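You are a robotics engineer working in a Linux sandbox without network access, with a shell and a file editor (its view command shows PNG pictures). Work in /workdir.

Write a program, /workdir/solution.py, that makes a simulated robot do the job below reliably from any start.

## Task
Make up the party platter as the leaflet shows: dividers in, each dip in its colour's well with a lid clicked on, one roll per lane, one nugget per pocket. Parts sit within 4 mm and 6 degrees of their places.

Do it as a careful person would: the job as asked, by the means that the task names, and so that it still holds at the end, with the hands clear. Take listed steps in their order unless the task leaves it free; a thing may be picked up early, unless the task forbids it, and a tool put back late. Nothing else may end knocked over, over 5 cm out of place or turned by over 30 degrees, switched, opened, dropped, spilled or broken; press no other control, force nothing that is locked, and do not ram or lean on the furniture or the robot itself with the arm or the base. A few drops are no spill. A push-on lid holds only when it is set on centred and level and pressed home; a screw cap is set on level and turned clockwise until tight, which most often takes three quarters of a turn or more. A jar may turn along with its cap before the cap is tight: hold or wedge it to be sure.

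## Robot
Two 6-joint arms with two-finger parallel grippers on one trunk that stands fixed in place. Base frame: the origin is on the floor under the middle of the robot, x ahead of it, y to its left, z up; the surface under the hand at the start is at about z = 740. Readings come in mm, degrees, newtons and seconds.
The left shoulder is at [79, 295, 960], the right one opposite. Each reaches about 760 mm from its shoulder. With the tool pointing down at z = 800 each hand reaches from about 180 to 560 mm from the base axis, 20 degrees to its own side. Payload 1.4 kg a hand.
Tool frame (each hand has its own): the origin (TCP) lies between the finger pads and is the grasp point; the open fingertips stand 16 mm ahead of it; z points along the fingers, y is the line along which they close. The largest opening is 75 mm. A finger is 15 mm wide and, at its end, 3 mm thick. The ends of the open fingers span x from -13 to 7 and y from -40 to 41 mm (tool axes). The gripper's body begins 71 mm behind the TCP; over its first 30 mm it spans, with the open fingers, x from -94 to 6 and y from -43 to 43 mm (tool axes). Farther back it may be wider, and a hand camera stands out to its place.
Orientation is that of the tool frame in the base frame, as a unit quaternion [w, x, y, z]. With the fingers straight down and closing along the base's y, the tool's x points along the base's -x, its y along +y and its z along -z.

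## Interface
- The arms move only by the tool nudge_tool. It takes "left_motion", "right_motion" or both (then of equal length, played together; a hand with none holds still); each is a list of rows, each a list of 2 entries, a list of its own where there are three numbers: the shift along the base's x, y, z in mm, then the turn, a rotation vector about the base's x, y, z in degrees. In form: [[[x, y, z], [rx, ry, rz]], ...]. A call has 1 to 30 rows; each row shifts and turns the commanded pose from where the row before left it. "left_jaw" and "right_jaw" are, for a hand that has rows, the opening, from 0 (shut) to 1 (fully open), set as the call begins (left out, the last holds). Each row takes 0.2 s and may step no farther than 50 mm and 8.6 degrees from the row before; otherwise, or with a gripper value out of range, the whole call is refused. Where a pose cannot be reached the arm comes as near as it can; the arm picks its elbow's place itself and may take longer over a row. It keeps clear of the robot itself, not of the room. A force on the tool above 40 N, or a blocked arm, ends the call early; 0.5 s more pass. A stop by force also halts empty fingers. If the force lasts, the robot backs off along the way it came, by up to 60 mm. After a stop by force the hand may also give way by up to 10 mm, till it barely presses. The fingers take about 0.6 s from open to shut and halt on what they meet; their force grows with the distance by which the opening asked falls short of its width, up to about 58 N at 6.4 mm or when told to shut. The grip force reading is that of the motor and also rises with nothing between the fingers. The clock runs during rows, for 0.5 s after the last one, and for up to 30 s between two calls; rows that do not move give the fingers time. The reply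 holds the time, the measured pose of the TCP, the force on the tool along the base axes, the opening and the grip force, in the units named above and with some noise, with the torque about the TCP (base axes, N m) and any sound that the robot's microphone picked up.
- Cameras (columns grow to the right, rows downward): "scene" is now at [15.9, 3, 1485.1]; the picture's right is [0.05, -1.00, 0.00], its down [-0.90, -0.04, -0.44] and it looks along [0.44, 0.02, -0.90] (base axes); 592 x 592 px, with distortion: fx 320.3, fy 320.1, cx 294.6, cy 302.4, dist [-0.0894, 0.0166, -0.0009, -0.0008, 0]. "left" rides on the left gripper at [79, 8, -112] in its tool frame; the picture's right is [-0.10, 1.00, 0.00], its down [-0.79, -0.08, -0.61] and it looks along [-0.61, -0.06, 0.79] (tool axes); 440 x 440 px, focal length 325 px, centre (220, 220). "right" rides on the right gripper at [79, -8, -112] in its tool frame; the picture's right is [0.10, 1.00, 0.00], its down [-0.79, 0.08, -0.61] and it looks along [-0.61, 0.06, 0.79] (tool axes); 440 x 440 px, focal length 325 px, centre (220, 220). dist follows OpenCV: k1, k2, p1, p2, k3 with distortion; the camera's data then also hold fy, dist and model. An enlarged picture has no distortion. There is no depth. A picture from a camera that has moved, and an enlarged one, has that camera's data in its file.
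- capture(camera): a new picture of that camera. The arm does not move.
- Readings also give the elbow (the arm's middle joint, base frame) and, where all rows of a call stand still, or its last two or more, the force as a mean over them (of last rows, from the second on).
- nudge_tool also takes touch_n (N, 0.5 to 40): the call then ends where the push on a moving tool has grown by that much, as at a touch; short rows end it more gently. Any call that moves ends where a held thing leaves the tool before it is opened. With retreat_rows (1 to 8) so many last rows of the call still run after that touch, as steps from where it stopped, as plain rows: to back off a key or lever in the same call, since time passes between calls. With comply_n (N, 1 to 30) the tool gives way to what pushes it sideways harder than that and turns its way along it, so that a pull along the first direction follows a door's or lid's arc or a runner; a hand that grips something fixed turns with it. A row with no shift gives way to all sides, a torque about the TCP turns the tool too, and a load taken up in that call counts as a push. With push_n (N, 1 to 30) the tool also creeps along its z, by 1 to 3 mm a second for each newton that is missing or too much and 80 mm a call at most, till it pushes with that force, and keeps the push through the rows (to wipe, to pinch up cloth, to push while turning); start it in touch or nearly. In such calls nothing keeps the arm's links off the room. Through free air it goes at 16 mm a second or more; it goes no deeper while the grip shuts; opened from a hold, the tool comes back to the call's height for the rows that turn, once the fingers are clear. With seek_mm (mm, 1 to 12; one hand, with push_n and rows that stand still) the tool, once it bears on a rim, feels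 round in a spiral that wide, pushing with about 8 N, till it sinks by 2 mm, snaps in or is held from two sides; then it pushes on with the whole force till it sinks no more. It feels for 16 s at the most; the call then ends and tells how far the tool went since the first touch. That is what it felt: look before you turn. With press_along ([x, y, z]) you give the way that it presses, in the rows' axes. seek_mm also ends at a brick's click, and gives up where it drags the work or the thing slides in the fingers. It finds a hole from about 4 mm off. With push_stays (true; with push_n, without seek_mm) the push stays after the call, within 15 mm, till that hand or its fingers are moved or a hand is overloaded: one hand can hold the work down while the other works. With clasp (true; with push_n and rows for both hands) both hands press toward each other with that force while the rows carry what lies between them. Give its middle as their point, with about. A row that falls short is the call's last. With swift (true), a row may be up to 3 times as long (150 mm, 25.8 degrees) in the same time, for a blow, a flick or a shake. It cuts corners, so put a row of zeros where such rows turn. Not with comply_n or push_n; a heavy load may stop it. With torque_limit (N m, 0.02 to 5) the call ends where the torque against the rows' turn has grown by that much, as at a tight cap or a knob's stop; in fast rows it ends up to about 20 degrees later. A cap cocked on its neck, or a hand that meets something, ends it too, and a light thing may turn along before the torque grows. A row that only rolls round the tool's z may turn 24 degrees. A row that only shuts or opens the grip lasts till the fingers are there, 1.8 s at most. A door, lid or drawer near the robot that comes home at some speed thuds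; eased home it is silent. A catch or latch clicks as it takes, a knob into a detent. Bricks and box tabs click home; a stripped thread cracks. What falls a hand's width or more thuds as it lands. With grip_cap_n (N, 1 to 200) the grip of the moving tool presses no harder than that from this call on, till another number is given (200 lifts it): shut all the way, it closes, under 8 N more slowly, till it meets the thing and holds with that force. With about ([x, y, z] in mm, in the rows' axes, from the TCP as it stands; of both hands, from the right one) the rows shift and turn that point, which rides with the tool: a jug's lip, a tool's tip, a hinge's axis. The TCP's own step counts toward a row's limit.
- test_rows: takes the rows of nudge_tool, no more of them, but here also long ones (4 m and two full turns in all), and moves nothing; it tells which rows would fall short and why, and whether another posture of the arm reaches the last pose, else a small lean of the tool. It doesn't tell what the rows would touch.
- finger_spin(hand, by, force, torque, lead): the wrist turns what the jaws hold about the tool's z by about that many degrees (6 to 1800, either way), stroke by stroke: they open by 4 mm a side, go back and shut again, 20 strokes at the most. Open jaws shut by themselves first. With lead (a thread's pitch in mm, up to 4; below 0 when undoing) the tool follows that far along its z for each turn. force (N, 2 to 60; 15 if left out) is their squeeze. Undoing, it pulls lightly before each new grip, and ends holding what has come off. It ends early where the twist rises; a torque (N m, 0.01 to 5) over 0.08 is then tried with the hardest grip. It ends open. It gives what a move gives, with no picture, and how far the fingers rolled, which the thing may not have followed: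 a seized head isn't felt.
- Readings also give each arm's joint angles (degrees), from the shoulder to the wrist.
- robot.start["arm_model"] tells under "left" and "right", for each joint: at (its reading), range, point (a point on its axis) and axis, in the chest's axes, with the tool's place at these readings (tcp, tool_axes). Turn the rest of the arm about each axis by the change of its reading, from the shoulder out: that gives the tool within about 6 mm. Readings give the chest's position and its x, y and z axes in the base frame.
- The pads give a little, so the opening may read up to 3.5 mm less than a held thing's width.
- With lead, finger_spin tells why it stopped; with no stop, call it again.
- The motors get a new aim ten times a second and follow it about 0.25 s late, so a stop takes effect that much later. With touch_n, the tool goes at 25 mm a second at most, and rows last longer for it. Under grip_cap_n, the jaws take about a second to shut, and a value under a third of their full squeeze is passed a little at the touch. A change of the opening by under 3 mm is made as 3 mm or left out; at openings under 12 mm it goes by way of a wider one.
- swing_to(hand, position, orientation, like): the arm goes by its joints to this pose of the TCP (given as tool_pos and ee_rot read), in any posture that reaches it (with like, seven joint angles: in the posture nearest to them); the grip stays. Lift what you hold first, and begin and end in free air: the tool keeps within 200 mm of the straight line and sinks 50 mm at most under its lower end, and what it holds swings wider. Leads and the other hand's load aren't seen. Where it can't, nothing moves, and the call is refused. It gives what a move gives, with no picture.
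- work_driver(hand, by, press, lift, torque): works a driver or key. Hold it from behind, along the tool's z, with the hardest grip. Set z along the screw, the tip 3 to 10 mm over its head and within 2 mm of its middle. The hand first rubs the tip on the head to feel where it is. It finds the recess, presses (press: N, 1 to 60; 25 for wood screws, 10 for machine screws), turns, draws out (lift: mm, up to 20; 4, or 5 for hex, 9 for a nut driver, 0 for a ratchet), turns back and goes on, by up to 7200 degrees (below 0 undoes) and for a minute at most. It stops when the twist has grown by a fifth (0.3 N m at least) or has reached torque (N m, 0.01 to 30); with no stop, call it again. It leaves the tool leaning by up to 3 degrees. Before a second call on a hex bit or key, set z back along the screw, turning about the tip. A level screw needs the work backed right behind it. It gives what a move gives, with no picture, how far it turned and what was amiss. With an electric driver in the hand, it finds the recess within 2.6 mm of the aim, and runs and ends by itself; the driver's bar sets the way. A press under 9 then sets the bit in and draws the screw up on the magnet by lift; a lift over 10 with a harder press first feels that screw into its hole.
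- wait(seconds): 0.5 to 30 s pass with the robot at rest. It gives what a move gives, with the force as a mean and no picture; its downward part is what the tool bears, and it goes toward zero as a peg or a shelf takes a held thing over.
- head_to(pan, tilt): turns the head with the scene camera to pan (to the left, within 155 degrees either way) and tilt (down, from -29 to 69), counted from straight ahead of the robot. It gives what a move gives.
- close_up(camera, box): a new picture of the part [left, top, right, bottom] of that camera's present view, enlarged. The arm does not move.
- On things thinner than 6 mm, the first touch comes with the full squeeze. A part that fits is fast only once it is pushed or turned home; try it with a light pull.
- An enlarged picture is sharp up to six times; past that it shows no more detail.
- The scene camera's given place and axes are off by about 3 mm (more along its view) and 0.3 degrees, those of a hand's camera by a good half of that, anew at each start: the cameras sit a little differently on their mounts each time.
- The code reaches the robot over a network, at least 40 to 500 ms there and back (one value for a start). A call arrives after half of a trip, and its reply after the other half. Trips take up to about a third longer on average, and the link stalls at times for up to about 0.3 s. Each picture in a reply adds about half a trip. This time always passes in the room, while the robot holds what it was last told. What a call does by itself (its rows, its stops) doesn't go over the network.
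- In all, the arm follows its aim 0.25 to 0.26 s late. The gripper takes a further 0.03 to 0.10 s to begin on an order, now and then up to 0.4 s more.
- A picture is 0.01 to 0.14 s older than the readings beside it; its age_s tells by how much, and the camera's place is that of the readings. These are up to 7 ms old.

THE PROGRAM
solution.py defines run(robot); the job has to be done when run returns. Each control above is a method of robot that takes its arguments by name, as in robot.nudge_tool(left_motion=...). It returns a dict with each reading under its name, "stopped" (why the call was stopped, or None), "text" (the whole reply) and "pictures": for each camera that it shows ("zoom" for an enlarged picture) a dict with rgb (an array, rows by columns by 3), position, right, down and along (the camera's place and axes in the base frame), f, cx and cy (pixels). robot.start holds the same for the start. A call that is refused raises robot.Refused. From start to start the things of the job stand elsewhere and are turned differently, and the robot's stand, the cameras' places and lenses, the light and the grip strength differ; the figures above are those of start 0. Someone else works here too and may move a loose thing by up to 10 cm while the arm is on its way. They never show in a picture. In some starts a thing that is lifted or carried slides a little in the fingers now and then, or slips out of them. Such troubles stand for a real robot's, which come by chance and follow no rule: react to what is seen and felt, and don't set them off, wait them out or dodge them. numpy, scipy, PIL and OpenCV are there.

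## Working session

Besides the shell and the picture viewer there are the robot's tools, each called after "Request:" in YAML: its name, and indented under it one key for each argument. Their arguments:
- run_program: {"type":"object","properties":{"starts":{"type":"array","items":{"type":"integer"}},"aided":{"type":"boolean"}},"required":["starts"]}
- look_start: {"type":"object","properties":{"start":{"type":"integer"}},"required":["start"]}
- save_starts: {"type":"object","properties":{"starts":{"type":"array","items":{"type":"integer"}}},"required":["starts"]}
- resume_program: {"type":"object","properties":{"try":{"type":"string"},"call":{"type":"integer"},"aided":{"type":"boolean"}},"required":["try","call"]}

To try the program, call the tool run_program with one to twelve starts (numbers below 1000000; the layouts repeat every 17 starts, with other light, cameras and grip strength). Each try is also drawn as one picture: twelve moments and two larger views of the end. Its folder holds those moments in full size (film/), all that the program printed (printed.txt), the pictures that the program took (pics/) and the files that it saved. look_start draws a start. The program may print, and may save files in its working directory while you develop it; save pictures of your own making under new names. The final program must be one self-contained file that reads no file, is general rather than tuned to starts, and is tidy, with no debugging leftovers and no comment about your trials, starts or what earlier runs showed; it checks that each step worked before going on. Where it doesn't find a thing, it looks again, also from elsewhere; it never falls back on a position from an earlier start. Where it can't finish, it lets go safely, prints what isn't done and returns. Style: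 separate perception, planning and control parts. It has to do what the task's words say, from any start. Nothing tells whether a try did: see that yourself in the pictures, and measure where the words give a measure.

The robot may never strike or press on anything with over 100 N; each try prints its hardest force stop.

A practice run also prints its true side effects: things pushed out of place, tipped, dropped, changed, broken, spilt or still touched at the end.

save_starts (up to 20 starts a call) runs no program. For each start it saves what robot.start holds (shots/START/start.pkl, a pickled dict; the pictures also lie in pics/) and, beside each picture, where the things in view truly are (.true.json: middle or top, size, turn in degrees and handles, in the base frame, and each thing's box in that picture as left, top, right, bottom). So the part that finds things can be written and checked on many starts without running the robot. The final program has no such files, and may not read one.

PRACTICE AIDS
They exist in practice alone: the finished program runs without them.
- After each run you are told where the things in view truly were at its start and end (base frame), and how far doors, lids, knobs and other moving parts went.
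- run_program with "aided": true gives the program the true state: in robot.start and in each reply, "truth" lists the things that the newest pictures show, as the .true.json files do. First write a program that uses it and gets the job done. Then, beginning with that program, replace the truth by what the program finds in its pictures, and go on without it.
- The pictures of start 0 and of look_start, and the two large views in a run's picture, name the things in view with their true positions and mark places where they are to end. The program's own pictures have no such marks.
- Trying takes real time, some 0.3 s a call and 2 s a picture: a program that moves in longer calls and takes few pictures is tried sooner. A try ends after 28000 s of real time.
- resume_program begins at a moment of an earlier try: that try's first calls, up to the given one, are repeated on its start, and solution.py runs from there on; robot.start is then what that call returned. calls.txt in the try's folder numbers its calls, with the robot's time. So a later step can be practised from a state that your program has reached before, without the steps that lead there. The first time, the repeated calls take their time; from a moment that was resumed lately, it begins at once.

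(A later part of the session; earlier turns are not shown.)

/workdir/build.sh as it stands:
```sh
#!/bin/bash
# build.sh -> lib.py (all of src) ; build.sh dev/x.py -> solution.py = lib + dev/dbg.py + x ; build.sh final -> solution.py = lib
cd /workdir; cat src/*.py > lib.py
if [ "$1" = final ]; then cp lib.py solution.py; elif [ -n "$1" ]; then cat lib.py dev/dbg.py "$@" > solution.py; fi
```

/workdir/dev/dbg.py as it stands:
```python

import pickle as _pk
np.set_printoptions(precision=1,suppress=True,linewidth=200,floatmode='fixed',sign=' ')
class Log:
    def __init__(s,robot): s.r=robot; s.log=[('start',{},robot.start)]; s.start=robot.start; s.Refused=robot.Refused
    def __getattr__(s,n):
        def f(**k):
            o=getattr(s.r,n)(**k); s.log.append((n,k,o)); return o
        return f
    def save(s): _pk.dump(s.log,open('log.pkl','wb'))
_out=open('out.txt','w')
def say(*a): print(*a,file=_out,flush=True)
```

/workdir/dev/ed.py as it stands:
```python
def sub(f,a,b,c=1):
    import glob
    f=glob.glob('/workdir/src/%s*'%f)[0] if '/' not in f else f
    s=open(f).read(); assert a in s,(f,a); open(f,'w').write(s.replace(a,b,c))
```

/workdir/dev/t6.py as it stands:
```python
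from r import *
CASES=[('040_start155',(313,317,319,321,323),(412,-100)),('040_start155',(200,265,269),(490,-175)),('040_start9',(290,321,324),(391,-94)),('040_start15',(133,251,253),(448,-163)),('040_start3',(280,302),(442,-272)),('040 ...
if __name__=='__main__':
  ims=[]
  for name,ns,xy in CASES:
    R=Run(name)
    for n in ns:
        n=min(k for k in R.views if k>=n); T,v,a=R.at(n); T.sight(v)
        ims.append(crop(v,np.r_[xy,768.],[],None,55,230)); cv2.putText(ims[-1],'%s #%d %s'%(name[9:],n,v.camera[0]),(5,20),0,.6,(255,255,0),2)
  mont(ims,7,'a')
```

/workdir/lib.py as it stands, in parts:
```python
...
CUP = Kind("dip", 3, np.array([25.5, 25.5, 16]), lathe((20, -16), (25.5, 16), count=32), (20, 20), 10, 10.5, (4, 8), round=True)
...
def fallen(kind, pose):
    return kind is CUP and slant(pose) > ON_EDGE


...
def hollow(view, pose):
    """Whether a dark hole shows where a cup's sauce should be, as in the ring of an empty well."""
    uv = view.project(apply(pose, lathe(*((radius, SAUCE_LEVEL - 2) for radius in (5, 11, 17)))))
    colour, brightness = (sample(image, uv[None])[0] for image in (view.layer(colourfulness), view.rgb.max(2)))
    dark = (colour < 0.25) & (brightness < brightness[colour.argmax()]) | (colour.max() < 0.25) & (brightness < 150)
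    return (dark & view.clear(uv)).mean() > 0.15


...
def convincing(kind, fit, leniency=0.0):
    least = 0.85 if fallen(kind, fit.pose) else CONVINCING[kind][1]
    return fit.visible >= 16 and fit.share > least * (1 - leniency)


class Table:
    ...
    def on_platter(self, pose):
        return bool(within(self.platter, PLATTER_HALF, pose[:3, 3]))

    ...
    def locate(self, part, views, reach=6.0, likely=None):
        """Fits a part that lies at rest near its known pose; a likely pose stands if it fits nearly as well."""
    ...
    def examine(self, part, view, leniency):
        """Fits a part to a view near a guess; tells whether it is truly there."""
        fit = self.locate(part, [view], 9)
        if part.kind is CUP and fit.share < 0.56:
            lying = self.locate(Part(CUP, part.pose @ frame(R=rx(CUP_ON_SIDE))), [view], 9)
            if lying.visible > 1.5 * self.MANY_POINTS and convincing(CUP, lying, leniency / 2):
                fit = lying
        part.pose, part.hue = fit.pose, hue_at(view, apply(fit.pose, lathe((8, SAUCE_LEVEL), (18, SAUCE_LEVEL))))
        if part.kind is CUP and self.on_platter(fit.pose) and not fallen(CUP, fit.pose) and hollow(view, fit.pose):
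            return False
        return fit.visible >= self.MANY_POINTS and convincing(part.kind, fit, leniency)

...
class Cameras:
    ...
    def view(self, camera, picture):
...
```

```bash
cd /workdir && cat src/85_handling.py src/80_arm.py
```

```text
# ======================================================================================
# Control: taking, putting and pressing
# ======================================================================================

PARKED = np.array([-38.0, -8, 97, 72, 90, 0])


@dataclass
class Load:
    """A part in a hand."""
    move: Move
    taken: np.ndarray          # the part in the tool's frame, as it was gripped
    held: np.ndarray           # the same, as last seen
    origin: np.ndarray         # where it was taken from
    gap: float
    goal: np.ndarray           # in the frame of the platter, if it lies on that
    attempts: int = 0


class Hands:
    """Carries out single moves, one arm at a time, and checks each against the cameras and the readings."""
    SETTLE = 6                 # rows that it takes a hand to stand quite still
    GROPING = np.array([(0, 0, 0), (1.5, 0, 0), (0, 1.2, 0), (0, -1.2, 0), (-1.5, 0, 0), (0, 0, 0), (3, 0, 0), (-3, 0, 0)])

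    def __init__(self, arms, table, cameras):
        self.arms, self.table, self.cameras = arms, table, cameras
        self.load = None

    def other(self, arm):
        return next(other for other in self.arms.values() if other is not arm)

    # ---- through free air

    def outline(self, arm, gap):
        """Points of a hand and of what it holds, in the tool's frame."""
        points = hand_points(gap, gap)
        if self.load and self.load.move.hand == arm.hand:
            half = self.load.move.part.kind.half
            points = np.vstack([points, apply(self.load.held, surface(-half, half, 20))])
        return points

    def rise(self, arm):
        """Lifts a hand clear of the table; an arm that is nearly straight also draws it in."""
        for _ in range(4):
            tool = arm.pose
            lowest = apply(tool, self.outline(arm, arm.gap))[:, 2].min()
            if lowest > CARRY_HEIGHT - 12:
                return
            inward = unit((shoulder(arm.hand) - tool[:3, 3]) * [1, 1, 0])
            lines = [arm.line_to(shifted(hovering(tool, lowest), inward * pull)) for pull in (0, 15, 40)]
            arm.follow(next((line for line in lines if line[:, 2].min() > min(JOINT_LOW[2], arm.joints[2] - 1)), lines[-1]), 7)
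        raise Setback(f"the {arm.hand} hand does not come free")

    def go(self, arm, q, gap=None):
        if np.isnan(q).any():
            raise Setback(f"the {arm.hand} arm does not reach")
        self.rise(arm)
        room = Room(self.table, without=self.load.move.part if self.load else None)
        widest = max(arm.gap, gap or 0)
        for stops in ([q], [PARKED * [0.3, 1, 1, 1, 1, 1], q]):
            legs = [route(arm.model, room, start, end, self.outline(arm, widest), widest)
                    for start, end in zip([arm.joints, *stops], stops)]
            if all(leg is not None for leg in legs):
                return arm.follow(np.vstack(legs), 25 if self.load else 35, gap, self.SETTLE)
        raise Setback(f"the {arm.hand} arm finds no free way")

    def park(self, arm):
        if abs(arm.joints - PARKED).max() > 4:
            self.go(arm, PARKED)

    def travel(self, arm, tool, gap=None):
        self.park(self.other(arm))
        self.go(arm, arm.model.joints(tool), gap)

    def look_at(self, arm, target, yaw, tilt=0.0, distance=280.0):
        """A view of a point from the hand's camera, if the arm finds a pose for it."""
        tool = lookout(arm.model, Room(self.table), target, yaw, tilt, distance)
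        if tool is not None:
            self.travel(arm, tool, FULL_GAP)
            return self.cameras.capture(arm.hand)

    def watch(self, arm, target):
        """Puts a hand where it sees a point from its own side and leaves room for the other hand there."""
        room, side = Room(self.table), SIDE[arm.hand]
        room.fence(target[1] - side * 100, side)
        tool = lookout(arm.model, room, target + UP * 30, 90 * side, 10, 380)
        self.go(arm, PARKED if tool is None else arm.model.joints(tool), 0)

    # ---- the fingers

    def tip_room(self, tool, narrowest, widest):
        """How far the fingertips stay above the ground between two openings."""
        tips = apply(tool, np.vstack([finger_points(gap, gap + 2) for gap in np.arange(narrowest, max(widest, narrowest) + 1, 2)]))
        return (tips[:, 2] - self.table.ground(tips)).min()

    def clear_tips(self, arm, narrowest, widest, headroom=0.8):
        """Lifts a hand a little if its fingertips would scrape the ground."""
        for _ in range(2):
            lack = headroom - self.tip_room(arm.pose, narrowest, widest)
            if lack > 0:
                arm.glide(shifted(arm.pose, UP * min(lack + 0.7, 3)), 3)

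    def let_go(self, arm, gap):
        """Opens the fingers; where something holds them back, it eases off and tries a little higher."""
        self.clear_tips(arm, arm.gap, gap, 1.8 if self.load.move.part.kind.give else 0.8)
        arm.set_gap(gap)
        if arm.gap < gap - 3:
            arm.set_gap(arm.gap - 1)
            arm.glide(shifted(arm.pose, UP * 4), 3)
            arm.set_gap(gap)
        self.load = None

    # ---- taking

    def approach(self, move, leniency):
        """Brings the hand over a part and looks at it and its neighbours; tells whether it lies as thought."""
        arm, part, before = self.arms[move.hand], move.part, move.part.pose
        above = hovering(part.pose @ move.grip, part.corners[:, 2].min())
        self.travel(arm, above, move.pick_gap)
        view = self.cameras.capture(arm.hand)
        if view.clear(view.project(part.corners)).mean() < 0.4:
            view = self.look_at(arm, part.centre, 0, -30) or view
            self.travel(arm, above, move.pick_gap)
        if self.table.on_platter(part.pose):
            self.table.sight(view)
        fit = self.table.locate(part, [view], 9)
        if not convincing(part.kind, fit, leniency):
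            self.table.forget([part])
            self.table.false_leads.append(part.centre)
            raise Setback(f"the {part.kind.name} is not where it was")
        part.pose = fit.pose
        self.check_neighbours(part, view)
        if part.pose[:3, 0] @ before[:3, 0] < 0:
            move.turn_round()
            before = before @ frame(R=rz(180))
        return norm(difference(part.pose, before)[3:]) < 25

    def check_neighbours(self, part, view):
        doubtful = self.table.review([view], self.table.around(part, 110))
        if doubtful and self.table.review([self.cameras.close_up(part.centre + block([130, 130, 0]))], doubtful):
            raise Setback(f"something near the {part.kind.name} has been moved")

    def take(self, move):
        arm, part, kind = self.arms[move.hand], move.part, move.part.kind
        tool, tips = part.pose @ move.grip, [[0, 0, FINGER_TIP]]
        above = hovering(tool, part.corners[:, 2].min())
        arm.trim_gap(move.pick_gap)
        entry = part.corners[:, 2].max() - apply(tool, tips)[0, 2]
        if not arm.come_down(tool, way_out(tool), entry, tips, min((move.pick_gap - move.width) / 2 - 1, 2)):
            raise Setback(f"the fingers do not get down beside the {kind.name}")
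        leaning = abs(tool[2, 1]) > 0.3      # then the lower finger leaves the ground as it shuts
        self.clear_tips(arm, move.width - kind.give, move.width if leaning else move.pick_gap)
        try:
            arm.shut(kind.grip_force)
            if not (arm.grips and move.width - 8 < arm.gap < move.width + 3):
                raise Setback(f"the fingers missed the {kind.name}")
        except Setback:
            arm.set_gap(move.pick_gap)
            raise
        planned = inverse(move.grip)
        held = changed(planned, difference(inverse(arm.pose) @ part.pose, planned) * [1, 0, 1, 0, 1, 0])
        goal = inverse(self.table.platter) @ move.goal if self.table.on_platter(move.goal) else None
        self.load = Load(move, held, held, arm.pose @ held, arm.gap, goal)
        arm.back_off(shifted(arm.pose, (above - tool)[:3, 3]))

    def rake(self, move):
        """Draws a part along the table with the backs of the shut fingers."""
        arm, part = self.arms[move.hand], move.part
        tool, pull = part.pose @ move.grip, (move.goal - part.pose)[:3, 3] * [1, 1, 0]
        if not arm.come_down(tool, way_out(tool), 15, [[0, 0, FINGER_TIP]], 1.5):
            raise Setback(f"the fingers do not get down behind the {part.kind.name}")
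        arm.glide(shifted(tool, pull - UP * move.dip), 4)
        part.pose = shifted(part.pose, pull - 4 * unit(pull))
        arm.back_off(hovering(arm.pose, part.corners[:, 2].min()))

    def weigh_up_load(self, views):
        """Measures how the load lies in the hand; tells whether it is still there."""
        load, part, arm = self.load, self.load.move.part, self.arms[self.load.move.hand]
        tool = views[0].pose @ inverse(arm.model.mount)
        part.pose, kind = tool @ load.held, part.kind
        axes = np.kron(np.eye(2), tool[:3, :3])
        shape = squashed(kind, load.held[1, :3], load.move.width - arm.gap - PAD_GIVE) if kind.give else kind
        masks, doubt = [(view, self.table.hiding(view, part)) for view in views], axes @ IN_HAND[kind] @ axes.T
        fit = fit_part(shape, masks, tool @ load.taken, doubt, part.pose, 7)
        slid = fit_part(shape, masks, fit.pose, 4 * doubt, reach=10)
        if slid.matched > 1.2 * fit.matched and convincing(kind, slid, 0.3):
            fit, load.taken = slid, inverse(tool) @ slid.pose
        if convincing(kind, fit, 0.3):
            part.pose = fit.pose
        load.held = inverse(arm.pose) @ part.pose
        return arm.grips and abs(arm.gap - load.gap) < 12

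    def check_load(self):
        """Forgets a load that is no longer in the hand."""
        if self.load:
            arm = self.arms[self.load.move.hand]
            arm.call([arm.STILL] * 10)
            if not self.weigh_up_load([self.cameras.capture(arm.hand)]):
                self.table.forget([self.load.move.part])
                self.load = None

    # ---- putting

    def views_of(self, part, arm, on_platter):
        """A hand's view of a part. It sees too little of a divider: the other cameras add to that."""
        own = self.cameras.capture(arm.hand)
        if not on_platter:
            return [own]
        further = [self.cameras.capture(self.other(arm).hand), self.cameras.platter()] if part.kind is DIVIDER else []
        seen = self.table.sight_all([own, *further])
        if not seen and not self.table.sight(self.cameras.platter()):
            raise Setback("the platter is not where it was")
        return [own] + [view for view in seen if view is not own]

    def lower(self, goal):
        """Brings the load down to a pose; tells whether it got there."""
        kind, arm = self.load.move.part.kind, self.arms[self.load.move.hand]
        tool = goal @ inverse(self.load.held)
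        if kind.give:
            tool = shifted(tool, UP * np.clip(2.8 - self.tip_room(tool, arm.gap, arm.gap + 10), 0, 3))
        ends = apply(self.load.held, [(x * kind.half[0] * (not kind.round), 0, 0) for x in (-1, 1)])
        arm.come_down(tool, way_out(tool), kind.entry, ends, 0.9 if kind is DIVIDER else 1.3)
        if kind is DIVIDER and arm.JAMMED < arm.above(tool) < RING_TOP - FLOOR + 3:
            arm.feel_in()
        self.table.calibration.loosen_platter(0.25, 0.06)
        return arm.above(tool) < arm.JAMMED + 3 * kind.food

    def put(self, goal):
        """Sets the load down at a pose and draws the hand back."""
        load, part, arm = self.load, self.load.move.part, self.arms[self.load.move.hand]
        relative, on_platter = inverse(self.table.platter) @ goal, self.table.on_platter(goal)
        tool = goal @ inverse(load.held)
        lift = (hovering(tool, goal[2, 3] - part.kind.half[2]) - tool)[:3, 3]
        if part.kind is DIVIDER and on_platter:
            self.watch(self.other(arm), goal[:3, 3])
        else:
            self.park(self.other(arm))
        self.go(arm, arm.model.joints(shifted(tool, lift)))
        arm.heard = ""
        for aside in np.zeros((3, 3)) if part.kind.food else self.GROPING @ rz(heading(tool)).T:
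            part.pose = arm.pose @ load.held
            if not self.weigh_up_load(self.views_of(part, arm, on_platter)):
                raise Setback(f"the {part.kind.name} slipped out")
            goal = self.table.platter @ relative if on_platter else goal
            if self.lower(shifted(goal, aside)):
                break
            arm.back_off(shifted(goal @ inverse(load.held), lift), self.SETTLE)
        else:
            raise Setback(f"the {part.kind.name} does not go in")
        part.pose = arm.pose @ load.held
        self.let_go(arm, max(load.move.release_gap, arm.gap + 6))
        arm.back_off(shifted(arm.pose, lift), self.SETTLE)

    def check_put(self, move):
        """Sees where a part has come to rest."""
        arm, part, table = self.arms[move.hand], move.part, self.table
        views = self.views_of(part, arm, table.on_platter(part.pose))
        fit = table.locate(part, views, likely=table.resting(CUP, part.pose)[0] if part.kind is CUP else None)
        if not convincing(part.kind, fit, 0.2):
            raise Setback(f"the {part.kind.name} is not where it was put")
        part.pose = fit.pose
        self.check_neighbours(part, views[0])

    def press(self, lid, hand, tool):
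        """Presses a lid home with shut fingertips; tells whether it clicked."""
        arm, above = self.arms[hand], hovering(tool, lid.centre[2])
        self.travel(arm, above, 0)
        arm.heard = ""
        arm.come_down(shifted(tool, UP), UP, 2, [[0, 0, FINGER_TIP]], 2)
        for force in (12, 22, 30):
            if not arm.clicked:
                arm.push_down(force)
        arm.back_off(above)
        self.table.calibration.loosen_platter(0.25, 0.06)
        return arm.clicked

    def leave(self):
        """Sets down whatever is still held, back where it came from, and takes both hands away."""
        if self.load:
            with suppress(Setback):
                self.put(self.load.origin)
        if self.load:
            with suppress(Setback):
                self.set_down_here()
        for arm in self.arms.values():
            with suppress(Setback):
                self.park(arm)

    def set_down_here(self):
        arm = self.arms[self.load.move.hand]
        foot = apply(arm.pose, self.outline(arm, arm.gap))[:, 2].min()
        with suppress(Setback):
            arm.come_down(shifted(arm.pose, UP * (TABLE - foot)), UP, foot - TABLE, [[0, 0, 0]], np.inf)
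        self.let_go(arm, self.load.move.pick_gap)


# ======================================================================================
# Control: one arm
# ======================================================================================

class Setback(Exception):
    """A step did not go as planned; the job looks again and tries anew."""


class Arm:
    """Moves one arm to true poses, making up for its errors and for the friction in its joints."""
    STILL = [[0.0, 0.0, 0.0], [0.0, 0.0, 0.0]]
    FRICTION = np.array([0.1, 0.3, 0.1, 0.14, 0.15, 0.14])     # how far a joint's aim leads it while it turns
    CHANCE = np.array([0.3, 0.2, 0.55, 0.55, 0.3, 0.3])        # the share of a joint's miss that will not recur
    JAMMED = 4.0

    def __init__(self, robot, hand, calibration):
        self.robot, self.hand, self.calibration = robot, hand, calibration
        self.reply, self.lead, self.heard = robot.start, np.zeros(6), ""

    @property
    def model(self):
        return self.calibration.arm(self.hand)

    @property
    def joints(self):
        """The joints' readings, refined by that of the tool's position, which is finer."""
        q = np.delete(self.reply[self.hand + "_joint angles"], 2)
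        tool, *nudged = forward(self.hand, q + np.vstack([np.zeros(6), np.eye(6) / 10]))[:, :3, 3]
        J = (nudged - tool).T * 10
        return q + J.T @ np.linalg.solve(J @ J.T + 2 * np.eye(3), self.reply[self.hand + "_tool_pos"] - tool)

    @property
    def pose(self):
        return self.model.true_pose(self.joints)

    @property
    def gap(self):
        return float(self.reply[self.hand + "_finger_gap"])

    @property
    def grips(self):
        return self.gap > 1.2

    @property
    def clicked(self):
        return "snap" in self.heard or "click" in self.heard

    def call(self, rows, **options):
        try:
            self.reply = self.robot.nudge_tool(**{self.hand + "_motion": rows}, **options)
        except self.robot.Refused as refusal:
            raise Setback(f"a move of the {self.hand} arm was refused: {refusal}") from refusal
        self.heard += str(self.reply.get("heard") or "")

    def send(self, rows, gap=None, **options):
        if gap is not None:
            options[self.hand + "_jaw"] = float(np.clip(gap / FULL_GAP, 0, 1))
        for first in range(0, len(rows), 30):
            self.call(rows[first:first + 30], **options)
            if self.reply["stopped"] or "out of reach" in self.reply["text"]:
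                self.lead = np.zeros(6)
                raise Setback(f"the {self.hand} arm was stopped: {self.reply['stopped'] or 'out of reach'}")

    def follow(self, path, speed, gap=None, rest=2):
        """Takes the arm through a list of joint angles, at most `speed` mm in a row, and lets it come to rest."""
        if np.isnan(path).any():
            raise Setback(f"the {self.hand} arm does not reach")
        q, lead = self.joints, self.lead
        aims = [q + lead]
        for target in path:
            lead = lead + ramp(abs(target - q), 0.03, 0.15) * (self.FRICTION * np.sign(target - q) - lead)
            aims += [q + lead] * (len(aims) == 1 and len(path) > 1) + [target + lead]
            q = target
        poses = [forward(self.hand, aims[0])]
        for a, b in zip(aims, aims[1:]):
            shift, turn = np.linalg.norm(difference(forward(self.hand, b), poses[-1]).reshape(2, 3), axis=1)
            count = int(max(shift, turn * 3, turn * speed / 7, abs(b - a)[2] * 7) / speed) + 1
            poses += list(forward(self.hand, np.linspace(a, b, count + 1)[1:]))
        rows = [difference(b, a).reshape(2, 3).tolist() for a, b in zip(poses, poses[1:])]
        self.send(rows + [self.STILL] * rest, gap)
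        self.lead = lead + self.CHANCE * np.clip(q - self.joints, -1.5, 1.5)

    def line_to(self, goal):
        """The joint angles along a straight line to a pose."""
        model, here = self.model, self.pose
        way = difference(goal, here)
        count = int(max(norm(way[:3]) / 6, norm(way[3:]) / 2)) + 1
        return np.array([model.joints(changed(here, way * k / count)) for k in range(1, count + 1)])

    def glide(self, goal, speed=7.0, rest=2):
        self.follow(self.line_to(goal), speed, rest=rest)

    def above(self, goal, way=UP):
        return float((self.pose - goal)[:3, 3] @ way)

    def back_off(self, goal, rest=2):
        """Rises to a pose, even if the command has sunk far beyond what the tool was pressing on."""
        for _ in range(5):
            self.glide(goal, rest=rest)
            if self.above(goal) > -8:
                return
        raise Setback(f"the {self.hand} hand does not come free")

    def come_down(self, goal, way, entry, points, tolerance):
        """Comes down on a pose in stages, each of which makes up for the miss of the one before.

        It passes the height `entry` only once some points of the tool are in line within a tolerance,
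        and it stops where the tool is held up. Tells whether it got there.
        """
        for height in (15, 9, 5.5, 3.5, 3, 2.5, 2.5, 2.5, 2.5):
            self.glide(shifted(goal, way * (entry + height)), 7 if height > 10 else 3)
            off = np.cross(apply(self.pose, points) - apply(goal, points), way)
            if height < 4 and np.linalg.norm(off, axis=1).max() < tolerance:
                break
        for height in np.linspace(entry, 0, int(entry / 7) + 3)[1:]:
            for _ in range(2):
                self.glide(shifted(goal, way * height), 3)
                if self.above(goal, way) < height + (self.JAMMED if height else 1.5):
                    break
            if self.above(goal, way) > height + self.JAMMED:
                return False
        return True

    def set_gap(self, gap):
        self.send([self.STILL] * 6, gap)

    def trim_gap(self, gap):
        """Sets the opening closely; a small change goes by way of a narrower one."""
        if 0.7 < abs(self.gap - gap) < JAW_STEP + 0.5:
            self.set_gap(gap - 2.5 * JAW_STEP)
        if abs(self.gap - gap) > 0.7:
            self.set_gap(gap)

    def shut(self, force):
        self.send([self.STILL] * 9, 0, grip_cap_n=force)

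    def push_down(self, force, **options):
        self.call([self.STILL] * 10, push_n=force, press_along=[0, 0, -1], **options)
        self.lead = np.zeros(6)

    def feel_in(self):
        """Feels round for the opening on whose rim the load stands."""
        self.push_down(9, seek_mm=3.5)
```

```bash
cd /workdir && cat dev/t4.py dev/t5.py dev/x11.py dev/t7.py
```

```text
from r import *
import glob
pos=[];neg=[]
for d in sorted(glob.glob('/workdir/runs/03[6789]_*'))[int(sys.argv[1])::2]:
    name=d.split('/')[-1]
    if name in('039_start155','038_start144'): continue
    try: R=Run(name)
    except Exception: continue
    ks=sorted(R.views)
    for n in ks[9:62]:
        T,v,arms=R.at(n)
        if not T.parts or sum(T.on_platter(p.pose) for p in T.parts_of(DIVIDER))<2: continue
        if not any(v.clear(v.project(p.corners)).any() for p in T.parts_of(CUP)): continue
        if v.camera=='scene' or any(T.on_platter(p.pose) for p in T.parts_of(CUP)): T.sight(v)
        for p in T.parts_of(CUP):
            if p.centre[2]>775 or T.stacked(p,LID) or not v.clear(v.project(p.corners)).any(): continue
            f=T.locate(p,[v],9); keep=T.parts; T.parts=[q for q in keep if q is not p]; q=Part(CUP,p.pose); ok=T.examine(q,v,0); T.parts=keep
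            if f.visible>=30 and f.share>.45: pos.append((name,n,v.camera,*p.centre[:2].round(),f.share*ok,f.visible,slant(q.pose),T.on_platter(p.pose)))
        for w in T.places_of(CUP):
            if not T.occupant(w):
                p=Part(CUP,shifted(T.goal(w),np.r_[np.random.randn(2)*8,0])); f=T.locate(p,[v],9); ok=T.examine(p,v,.3)
                if f.visible>=30: neg.append((name,n,v.camera,*p.centre[:2].round(),1.*ok,f.share,slant(p.pose),1))
pickle.dump((pos,neg),open('/workdir/tmp/cups%s.pkl'%sys.argv[1],'wb'))
from r import *
np.set_printoptions(precision=2)
P=[pickle.load(open('/workdir/tmp/cups%d.pkl'%k,'rb')) for k in (0,1)]
pos=P[0][0]+P[1][0]; neg=P[0][1]+P[1][1]
print(len(pos),sum(l[-1] for l in pos),len(neg))
print('hollow pos'); [print(l[:3],np.array(l[3:],float)) for l in pos if l[5]==0 and l[-1]][:0]
print('flipped'); [print(l[:3],np.array(l[3:],float)) for l in pos if l[7]>45]
print('neg kept',sum(l[5]>.3 for l in neg)); [print(l[:3],np.array(l[3:],float)) for l in neg if l[5]>.45]
_put=Hands.put; _D=set()
def _dropping(s,goal):
    L=s.load; p=L.move.part; arm=s.arms[L.move.hand]
    if p.kind is CUP and L.move.place and id(L.move.place) not in _D:
        _D.add(id(L.move.place)); rng=np.random.default_rng(int(abs(L.origin[0,3]*100)))
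        for _ in range(200):
            f=rng.uniform(.25,.8); c=L.origin[:3,3]*(1-f)+goal[:3,3]*f; c[2]=TABLE+85
            tool=frame(c,pointing(rng.uniform(-60,100),rng.uniform(40,55)))
            if np.isfinite(strain(arm.model,tool[None],75))[0] and Room(s.table,without=p).clearance(tool[None],s.outline(arm,75),12)[0]>6:
                s.go(arm,arm.model.joints(tool)); arm.set_gap(75); say(_n(),'DROPPED',c); raise Setback('test drop')
    return _put(s,goal)
Hands.put=_dropping
def _work(s):
    s.get_ready(); s.do_step(DIVIDER); s.steps_behind.add(DIVIDER); s.do_step(CUP)
Job.work=_work
def _rp2(s):
    T=s.table; print('dips',[np.round(T.miss(T.occupant(pl),pl),1).tolist() if T.occupant(pl) else None for pl in T.places_of(CUP)])
Job.report=_rp2
_wrap(Table,'search_fallen',lambda s,v:len(s.parts),lambda o,c,s,v:say(_n(),'fallen',[(p.centre,round(heading(p.pose)),round(slant(p.pose)),round(p.hue)) for p in s.parts[c:]]))
from r import *
from t6 import CASES
CASES=CASES+[('039_start155',(180,183,443,458),(504,-40)),('040_start12',(238,243,245),(587,-233))]
ims=[]
for name,ns,xy in CASES:
    R=Run(name)
    for n in ns:
        n=min(k for k in R.views if k>=n); T,v,a=R.at(n); T.sight(v)
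        T.parts=[p for p in T.parts if p.kind is not CUP or norm(p.centre[:2]-xy)>30 and p.centre[2]<790 and (not T.on_platter(p.pose))]; k=len(T.parts)
        c=np.r_[xy,768.]; how='s'
        T.search(CUP,[v]); new=[p for p in T.parts[k:] if norm(p.centre-c)<30]; T.parts=T.parts[:k]
        if not new: T.search_fallen([v]); new=[p for p in T.parts[k:] if norm(p.centre-c)<30]; how='f'
        e=[]
        if new:
            p=new[0]; f=T.locate(p,[v],9); e=part_edges(v,SAUCE,p.pose); print(name,n,v.camera,how,p.centre,round(slant(p.pose)),round(np.degrees(np.arctan2(p.pose[1,2],p.pose[0,2]))),(f.matched,f.visible),round(slant(f.pose)))
        else: print(name,n,v.camera,'none')
        ims.append(crop(v,c,e,None,55,230)); cv2.putText(ims[-1],'%s #%d %s'%(name[9:],n,v.camera[0]),(5,20),0,.6,(255,255,0),2)
mont(ims,8,'a')
```

```bash
cd /workdir && python3 - <<'E'
import sys
sys.path[:0]=['dev']
from ed import *
sub('60','''        """Fits a part to a view near a guess; tells whether it is truly there."""
        fit = self.locate(part, [view], 9)''','''        """Fits a part to a view near a guess; tells whether it is truly there.

        The ring of an empty well looks much like a cup; only the scene camera sees far enough into it to tell.
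        """
        fit = self.locate(part, [view], 9)''')
sub('60','''        if part.kind is CUP and self.on_platter(fit.pose) and not fallen(CUP, fit.pose) and hollow(view, fit.pose):
            return False
''','''        like_ring = part.kind is CUP and self.on_platter(fit.pose) and not fallen(CUP, fit.pose)
        if like_ring and (view.camera != "scene" or hollow(view, fit.pose)):
            return False
''')
E
./build.sh && cd dev && (timeout 560 python3 t4.py 0 & timeout 560 python3 t4.py 1; wait) ; python3 t5.py | tail -30
```

```text
('039_start163', 163, 'right') [ 451.00   34.00    0.00  117.00    2.21    1.00]
('039_start163', 163, 'right') [ 527.00   33.00    0.00   82.00    2.84    1.00]
('039_start163', 178, 'right') [ 451.00   34.00    0.00  100.00    0.93    1.00]
('039_start163', 188, 'right') [ 451.00   34.00    0.00  114.00    0.65    1.00]
('039_start163', 188, 'right') [ 372.00   33.00    0.00  108.00    2.58    1.00]
('039_start163', 207, 'right') [ 450.00   33.00    0.00   70.00    2.56    1.00]
('039_start163', 216, 'right') [ 450.00   33.00    0.00   73.00    2.69    1.00]
('039_start163', 246, 'right') [ 371.00   33.00    0.00  120.00    0.81    1.00]
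('039_start163', 256, 'right') [ 371.00   33.00    0.00  120.00    0.81    1.00]
flipped
('038_start99', 105, 'left') [ 535.00 -192.00    0.54   74.00   78.49    0.00]
('039_start153', 101, 'left') [ 428.00 -240.00    0.48   79.00   96.19    0.00]
('038_start90', 100, 'left') [ 432.00 -189.00    0.49   90.00   61.03    0.00]
('039_start158', 88, 'left') [ 428.00 -189.00    0.47   88.00   57.47    0.00]
('039_start161', 92, 'left') [ 480.00 -189.00    0.52   79.00   91.11    0.00]
('039_start161', 106, 'left') [ 480.00 -189.00    0.47   78.00   96.71    0.00]
neg kept 13
('038_start95', 128, 'left') [ 512.00   48.00    1.00    0.33   86.03    1.00]
('038_start99', 119, 'left') [ 291.00  117.00    1.00    0.39   97.78    1.00]
('039_start165', 167, 'left') [451.00  -3.00   1.00   0.48 100.28   1.00]
('039_start165', 194, 'left') [451.00  -4.00   1.00   0.37  99.19   1.00]
('039_start165', 194, 'left') [ 381.00    6.00    1.00    0.48  100.28    1.00]
('038_start85', 100, 'left') [286.00  -1.00   1.00   0.44  97.79   1.00]
('038_start90', 158, 'right') [ 348.00   60.00    1.00    0.33  116.26    1.00]
('038_start94', 94, 'left') [ 340.00   12.00    1.00    0.47   99.73    1.00]
('038_start94', 139, 'right') [408.00 -35.00   1.00   0.49  73.01   1.00]
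('038_start98', 119, 'right') [ 417.00   14.00    1.00    0.44  113.45    1.00]
('039_start161', 128, 'right') [ 409.00   21.00    1.00    0.47  111.55    1.00]
('039_start161', 162, 'right') [ 330.00   44.00    1.00    0.40  117.19    1.00]
('039_start163', 83, 'left') [ 442.00   49.00    1.00    0.32   98.05    1.00]
```

```bash
cd /workdir && python3 - <<'E'
import sys
sys.path[:0]=['dev']
from ed import *
sub('60','convincing(CUP, lying, leniency / 2)','convincing(CUP, lying)')
E
./build.sh && cd dev && (timeout 560 python3 t4.py 0 & timeout 560 python3 t4.py 1; wait) ; python3 t5.py | sed -n '/flipped/,$p'; cd ..; cat src/75_moves.py
```

```text
flipped
('038_start99', 105, 'left') [ 535.00 -192.00    0.54   74.00   78.49    0.00]
('039_start153', 101, 'left') [ 428.00 -240.00    0.48   79.00   96.19    0.00]
('038_start90', 100, 'left') [ 432.00 -189.00    0.49   90.00   61.03    0.00]
('039_start158', 88, 'left') [ 428.00 -189.00    0.47   88.00   57.47    0.00]
('039_start161', 92, 'left') [ 480.00 -189.00    0.52   79.00   91.11    0.00]
('039_start161', 106, 'left') [ 480.00 -189.00    0.47   78.00   96.71    0.00]
neg kept 0
# ======================================================================================
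# Planning: grips and moves
# ======================================================================================

class Grips:
    """The ways to hold a kind of part: tool poses in the part's frame, with a cost and a width each.

    The tool's axis passes through the part at a level above its middle and some way along it,
    and the fingertips reach a depth beyond that point. Fingers that lean by more than is safe tend to slip off.
    """

    def __init__(self, kind, levels, depths, yaws, tilts, leans=(0,), alongs=(0,), best_tilt=0, safe_lean=90):
        yaw, tilt, lean, along, level, depth = combinations(yaws, tilts, leans, alongs, levels, depths)
        R = pointing(yaw, tilt, lean)
        self.tools = frame(np.c_[along, 0 * along, level] + R[:, :, 2] * (depth - FINGER_TIP)[:, None], R)
        self.widths = np.ptp(R[:, :, 1] @ kind.hull.T, axis=1)
        skew = 0 if kind.round else abs(wrap(yaw, 180))
        self.costs = (((tilt - best_tilt) / 25) ** 2 + (lean / 11) ** 2 + (along / (0.35 * kind.half[0])) ** 2
                      + 3 * (1 - depth / depths[0]) ** 2 + level - levels[0]
                      + np.interp(skew, (0, 65, 90), (0, 9, 8)) + 10 * (abs(lean) > safe_lean))


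class Rakes:
    """The ways to draw a part along: tool poses in its frame at which the shut fingers slant down over its edge."""
    STANDOFF = 6.5

    def __init__(self, kind, yaws, leans=(40, 46, 51, 56), overlaps=range(22, 6, -3), pulls=(60, 36)):
        yaw, tilt, lean, side, overlap, pull = combinations(yaws, range(-45, 46, 15), leans, (-1, 1), overlaps, pulls)
        R = pointing(yaw, tilt, lean * side)
        back = R[:, :, 1] * side[:, None]
        way, edge = -unit(back * [1, 1, 0]), kind.hull[(back @ kind.hull.T).argmax(1)]
        touch = way * (way * edge).sum(1, keepdims=True) + UP * edge
        self.tools = frame(touch + back * self.STANDOFF + R[:, :, 2] * (overlap - FINGER_TIP)[:, None], R)
        self.pulls = way * pull[:, None]
        self.costs = (tilt / 30) ** 2 + abs(lean - leans[0]) / 16 + (overlaps[0] - overlap) / 3 + (pulls[0] - pull) / 10


ALL_ROUND = range(0, 360, 15)
RAKES = {ROLL: Rakes(ROLL, (0, 180)), NUGGET: Rakes(NUGGET, ALL_ROUND)}
FALLEN_CUP_GRIPS = Grips(CUP, (13,), (11, 8), (90, 270), range(-115, 126, 5))
ROLL_NUDGES = Rakes(ROLL, (0, 180), range(20, -36, -4), range(9, -6, -1), (26,))
GRIPS = {
    DIVIDER: Grips(DIVIDER, (9,), (10, 6), (0, 180), range(-20, 41, 5), alongs=range(-60, 61, 15), best_tilt=15),
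    CUP: Grips(CUP, (13,), (11, 8), ALL_ROUND, range(-20, 46, 5)),
    LID: Grips(LID, (1.5,), (4, 3, 2), ALL_ROUND, range(-20, 36, 5)),
    ROLL: Grips(ROLL, (0,), (7, 5, 3, 1), (0, 180), range(-30, 41, 10), range(-42, 43, 6), range(-30, 31, 15)),
    NUGGET: Grips(NUGGET, (0, 3), (7, 5, 3, 0, -3), ALL_ROUND, (*range(-30, 31, 10), 36, 42, 46, 49, 52),
                  (-20, -14, -7, 0, 7, 14, 20), safe_lean=10),
}

# Each: how much wider than the part the fingers open, the margins beside and under them, and what that costs.
PICK_OPENINGS = ((15, 4, 1.8, 0.0), (9, 2, 1.8, 0.7), (5.5, 1, 0.5, 2.5), (6, 1, -1, 8.0))
RELEASE_OPENINGS = ((9, 3, 2.2, 0.0), (5.5, 2, 2.2, 0.3), (5, 1, 1, 1.8))
STAYING_SHUT = ((0, 4, 3, 0.0), (0, 1, 1, 4.0))


def grips_for(kind, pose):
    return FALLEN_CUP_GRIPS if fallen(kind, pose) else GRIPS[kind]


def pick_openings(kind):
    """The fingers shut step by step; on a soft part, a step is to end just after they have met it.

    They also meet it more gently after a longer run-up.
    """
    if not kind.give:
        return PICK_OPENINGS
    return [(JAW_STEP * round(wider / JAW_STEP) + 0.6, margin, headroom, 1.8 * price)
            for wider, margin, headroom, price in PICK_OPENINGS]


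@dataclass
class Move:
    """One pick and place, or one pull with shut fingers."""
    part: Part
    hand: str
    grip: np.ndarray           # the tool in the part's frame
    width: float               # of the part between the fingers; none for a pull
    pick_gap: float
    release_gap: float
    goal: np.ndarray           # where the part is let go
    cost: float
    place: Place = None        # none for a stop on the way
    dip: float = 0.0           # by how much the fingers sink during a pull

    def rate(self, model, room, pose, openings):
        (cost,), (gap,) = rate_grips(model, room, self.part.kind, pose, self.grip[None], np.array([self.width]), openings)
        return cost, gap

    def turn_round(self):
        """Leaves the hand's way as it is for a part that turns out to lie the other way round."""
        self.grip, self.goal = frame(R=rz(180)) @ self.grip, self.goal @ frame(R=rz(180))


def cheapest(moves):
    return min(filter(None, moves), key=lambda move: move.cost, default=None)


def rate_grips(model, room, kind, pose, grips, widths, openings):
    """For some grips on a part at a pose: what it costs to use each, and how wide to open."""
    if not len(grips):
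        return widths, widths
    tools, foot = pose @ grips, apply(pose, kind.hull)[..., 2].min()
    above = hovering(tools, foot)
    between = [shifted(tools, (above - tools)[:, :3, 3] * share) for share in (0.3, 0.6)]
    effort = strain(model, tools, widths.max() + 6)
    for stop in (above, *between):
        able = np.isfinite(effort)
        effort[able] = np.maximum(effort[able], strain(model, stop[able], widths.max() + 6))
    costs, gaps = np.full(len(tools), np.inf), np.zeros(len(tools))
    for width, (wider, margin, headroom, price) in itertools.product(np.unique(widths.round()), openings):
        left = np.flatnonzero(np.isfinite(effort) & np.isinf(costs) & (widths.round() == width))
        limits = (14, FULL_GAP) if wider else (0, 0)
        points = hand_points(width, np.clip(width + wider, *limits))
        for stop in (tools, *between):
            left = left[room.clearance(stop[left], points, margin) > headroom]
        costs[left], gaps[left] = effort[left] + price, np.clip(widths[left] + wider, *limits)
    return costs, gaps


class Planner:
    """Chooses the next move toward filling some places."""
    EASY, AWKWARD, RELAY = 5.0, 8.0, 2.0
    TIERS = 0, 1, 2.5, 5, 8, 12, np.inf

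    def __init__(self, table, setbacks=0):
        self.table, self.setbacks = table, setbacks
        self.models = {hand: table.calibration.arm(hand) for hand in SIDE}
        self.rooms, self.known_picks = {}, {}

    def room(self, part):
        if part not in self.rooms:
            self.rooms[part] = Room(self.table, without=part)
        return self.rooms[part]

    def varied(self, costs):
        """After setbacks, other ways get their turn."""
        return costs + np.random.default_rng(int(2 * self.setbacks)).random(len(costs)) * min(0.5 * self.setbacks, 4)

    def picks(self, part, pose, hand, tier):
        """The grips of one range of cost that take a part at a pose, with their costs and openings."""
        key = part, pose.tobytes(), hand, tier
        if key not in self.known_picks:
            grips = grips_for(part.kind, pose)
            own = self.varied(grips.costs)
            chosen = np.flatnonzero((own >= tier[0]) & (own < tier[1]))
            costs, gaps = rate_grips(self.models[hand], self.room(part), part.kind, pose,
                                     grips.tools[chosen], grips.widths[chosen], pick_openings(part.kind))
            self.known_picks[key] = chosen, costs + own[chosen], gaps
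        return self.known_picks[key]

    def direct(self, part, start, goal, limit=np.inf):
        """The best single move that takes a part from one pose to another for less than a limit."""
        kind, grips, room, best = part.kind, grips_for(part.kind, start), self.room(part), None
        for tier, (hand, model) in itertools.product(zip(self.TIERS, self.TIERS[1:]), self.models.items()):
            if tier[0] >= limit:
                break
            chosen, pick_costs, pick_gaps = self.picks(part, start, hand, tier)
            for turn, drop in itertools.product(range(0, 360, 30 if kind.round else 180), (0, 1.5, 3) if kind.food else (0,)):
                able = np.flatnonzero(pick_costs < limit)
                end = shifted(turned(goal, turn), UP * drop)
                tools, widths = grips.tools[chosen[able]], grips.widths[chosen[able]]
                costs, gaps = rate_grips(model, room, kind, end, tools, widths, RELEASE_OPENINGS)
                costs += pick_costs[able] + 0.3 * drop + abs(wrap(heading(end) - heading(start))) / 200
                if costs.min(initial=np.inf) < limit:
                    k, limit = costs.argmin(), costs.min()
                    best = Move(part, hand, tools[k], widths[k], pick_gaps[able[k]], gaps[k], end, limit)
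        return best

    def stops(self, part):
        """Free, level spots on the boards where a part can be put down on its way, the handiest first."""
        table, kind, room = self.table, part.kind, self.room(part)
        x, y, yaw = combinations(range(250, 480, 25), range(-450, 460, 25), (0, 90))
        spots = frame(np.c_[x, y, 0 * x + TABLE + BOARD + kind.half[2]], table.platter[:3, :3] @ rz(yaw))
        under = apply(spots, surface(-kind.half * [1, 1, 0], kind.half * [1, 1, 0], 8))
        level = (room.height(under, 14) < TABLE + BOARD + 1) & (room.height(under, 0) > TABLE + BOARD - 1)
        spots = spots[level.all(1) & (np.linalg.norm(spots[:, :3, 3] - part.centre, axis=1) > 30)]
        order = np.linalg.norm(spots[:, :2, 3] - (330, np.sign(part.centre[1]) * 230), axis=1).argsort()
        return list(spots[order[:15:3]]) if kind is not DIVIDER else []

    def relay(self, part, place, limit):
        """The first of several moves that take a part to a place, with the cost of them all."""
        table, goal, best = self.table, self.table.goal(place), None
        pockets = [table.goal(other) for other in table.places_of(part.kind)
                   if part.kind is NUGGET and other is not place and not table.blocker(other)]
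        for stop in pockets + self.stops(part):
            first = self.direct(part, part.pose, stop, limit - self.RELAY)
            if first:
                second = self.direct(part, stop, goal, limit - self.RELAY - first.cost)
                first.cost += self.RELAY + (second.cost if second else 40 + norm(stop[:3, 3] - goal[:3, 3]) / 50)
                if first.cost < limit:
                    best, limit = first, first.cost
        return best

    def awkward(self, part):
        """Whether a part lies where no hand gets a sound grip on it."""
        tiers = [tier for tier in zip(self.TIERS, self.TIERS[1:]) if tier[0] < self.AWKWARD]
        return not any((self.picks(part, part.pose, hand, tier)[1] < self.AWKWARD).any() for tier in tiers for hand in SIDE)

    def pull(self, part, grips, pulls, own_costs, dip=0.0):
        """The best of some pulls on a part with shut fingers; those toward where the hands work well come first."""
        room, half, moves = self.room(part), part.kind.half, []
        swept = apply(part.pose, surface(-half, half, 10)) + pulls[:, None] * np.linspace(0.25, 1, 4)[:, None, None, None]
        free = room.height(swept, 2).max((0, 2)) < self.table.ground(part.corners).max() + 2
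        stages = [inverse(part.pose) @ shifted(part.pose @ grips, (pulls - UP * dip) * share) for share in (0, 0.35, 1)]
        for hand, model in self.models.items():
            handy = unit((shoulder(hand) + [300, 0, 0] - part.centre) * [1, 1, 0])
            costs = np.where(free, self.varied(own_costs) + 10 * (1 - unit(pulls) @ handy), np.inf)
            for tools in stages:
                able = np.isfinite(costs)
                costs[able] += rate_grips(model, room, part.kind, part.pose, tools[able], 0 * costs[able], STAYING_SHUT)[0]
            k = costs.argmin()
            if np.isfinite(costs[k]):
                moves.append(Move(part, hand, grips[k], 0, 0, 0, shifted(part.pose, pulls[k]), costs[k], dip=dip))
        return cheapest(moves)

    def rake(self, part):
        """A pull that draws a piece of food along."""
        rakes = RAKES[part.kind]
        return self.pull(part, rakes.tools, rakes.pulls @ part.pose[:3, :3].T * [1, 1, 0], rakes.costs)

    def nudge(self, roll):
        """A short pull that draws a roll away from the edge of a board, and its raised flank down."""
        away = ROLL_NUDGES.pulls[:, 1] * self.table.board_beside(ROLL, roll.pose) < 0
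        pulls = ROLL_NUDGES.pulls @ roll.pose[:3, :3].T * [1, 1, 0]
        return self.pull(roll, ROLL_NUDGES.tools[away], pulls[away], ROLL_NUDGES.costs[away], dip=9)

    def topple(self, part):
        """A pull that lays a nugget flat that stands on its edge."""
        way = unit(part.pose[:3, 2] * [-1, -1, 0])
        R = pointing(*combinations(ALL_ROUND, range(-30, 51, 10), (-20, 0, 20)))
        tools = frame(part.centre + 6 * UP - 22 * way - R[:, :, 2] * FINGER_TIP, R)
        costs = 20 * (1 + R[:, 2, 2]) + np.where(R[:, :, 2] @ way < -0.4, np.inf, 0)
        return self.pull(part, inverse(part.pose) @ tools, np.tile(26 * way, (len(R), 1)), costs)

    def aside(self, part, tip=0.0):
        """The best move that lays a part down on a free spot, tipped by some angle."""
        heights = np.array([UP, rx(tip)[2]]) @ part.kind.hull.T
        best, tipped = None, frame(UP * (heights[0].min() - heights[1].min()), rx(tip))
        for stop in self.stops(part):
            best = self.direct(part, part.pose, stop @ tipped, best.cost if best else np.inf) or best
        return best

    def stand_up(self, cup):
        """A move that rights a fallen cup; let go at a slant, it rocks upright. Failing that, one that brings it nearer."""
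        return cheapest(self.aside(cup, tip) for tip in (0, 17, 34)) or self.aside(cup, CUP_ON_SIDE)

    def fill(self, place):
        table, best = self.table, None
        blocker = table.blocker(place)
        if blocker and not table.suits(blocker, place):
            return self.aside(blocker)
        kept = [table.occupant(other) for other in table.places[:table.places.index(place)]]
        parts = [blocker] if blocker else [part for part in table.parts if table.suits(part, place) and part not in kept]
        for part in sorted(parts, key=table.settled):
            if not (best and table.settled(part) and best.cost < self.EASY):
                best = self.direct(part, part.pose, table.goal(place), best.cost if best else np.inf) or best
        if best:
            best.place = place
        for part in parts if not best or best.cost > self.EASY else ():
            best = self.relay(part, place, best.cost if best else np.inf) or best
        for part in [best.part] if best else parts:
            if part.kind is NUGGET and slant(part.pose) > ON_EDGE:
                best = self.topple(part) or best
            elif fallen(part.kind, part.pose):
                best = self.stand_up(part) or best
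            elif table.board_beside(part.kind, part.pose):
                best = self.nudge(part) or self.aside(part) or best
            elif part.kind in RAKES and not table.on_platter(part.pose) and self.awkward(part):
                best = self.rake(part) or best
        return best

    def still_reachable(self, move, goal):
        """Whether a move's grip can put its part down at a pose."""
        return np.isfinite(move.rate(self.models[move.hand], self.room(move.part), goal, RELEASE_OPENINGS)[0])

    def still_possible(self, move):
        """Whether a move's grip suits its part as now seen; sets the opening anew."""
        openings = pick_openings(move.part.kind) if move.width else STAYING_SHUT
        cost, move.pick_gap = move.rate(self.models[move.hand], self.room(move.part), move.part.pose, openings)
        return np.isfinite(cost)

    def press(self, lid):
        """The hand and the tool pose that put shut fingertips on the middle of a lid."""
        R = pointing(*combinations(ALL_ROUND, range(-20, 36, 5)))
        lowest = np.c_[np.clip(-R[:, 2, 0] * 30, -4, 5), 0 * R[:, 2, 0], 0 * R[:, 2, 0] + FINGER_TIP]
        tools = frame(lid.centre + UP * LID.half[2] - (R @ lowest[..., None])[..., 0], R)
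        costs = {hand: strain(model, tools, 0) + strain(model, hovering(tools, lid.centre[2]), 0) + 10 * (1 + R[:, 2, 2])
                 for hand, model in self.models.items()}
        hand = min(costs, key=lambda hand: costs[hand].min())
        return hand, tools[costs[hand].argmin()]

    def next_move(self, places):
        return next(filter(None, map(self.fill, places)), None)
```

```bash
cd /workdir && ./build.sh dev/trace.py dev/x11.py && python3 -c "import ast;ast.parse(open('solution.py').read())"
```

```text
(no output)
```

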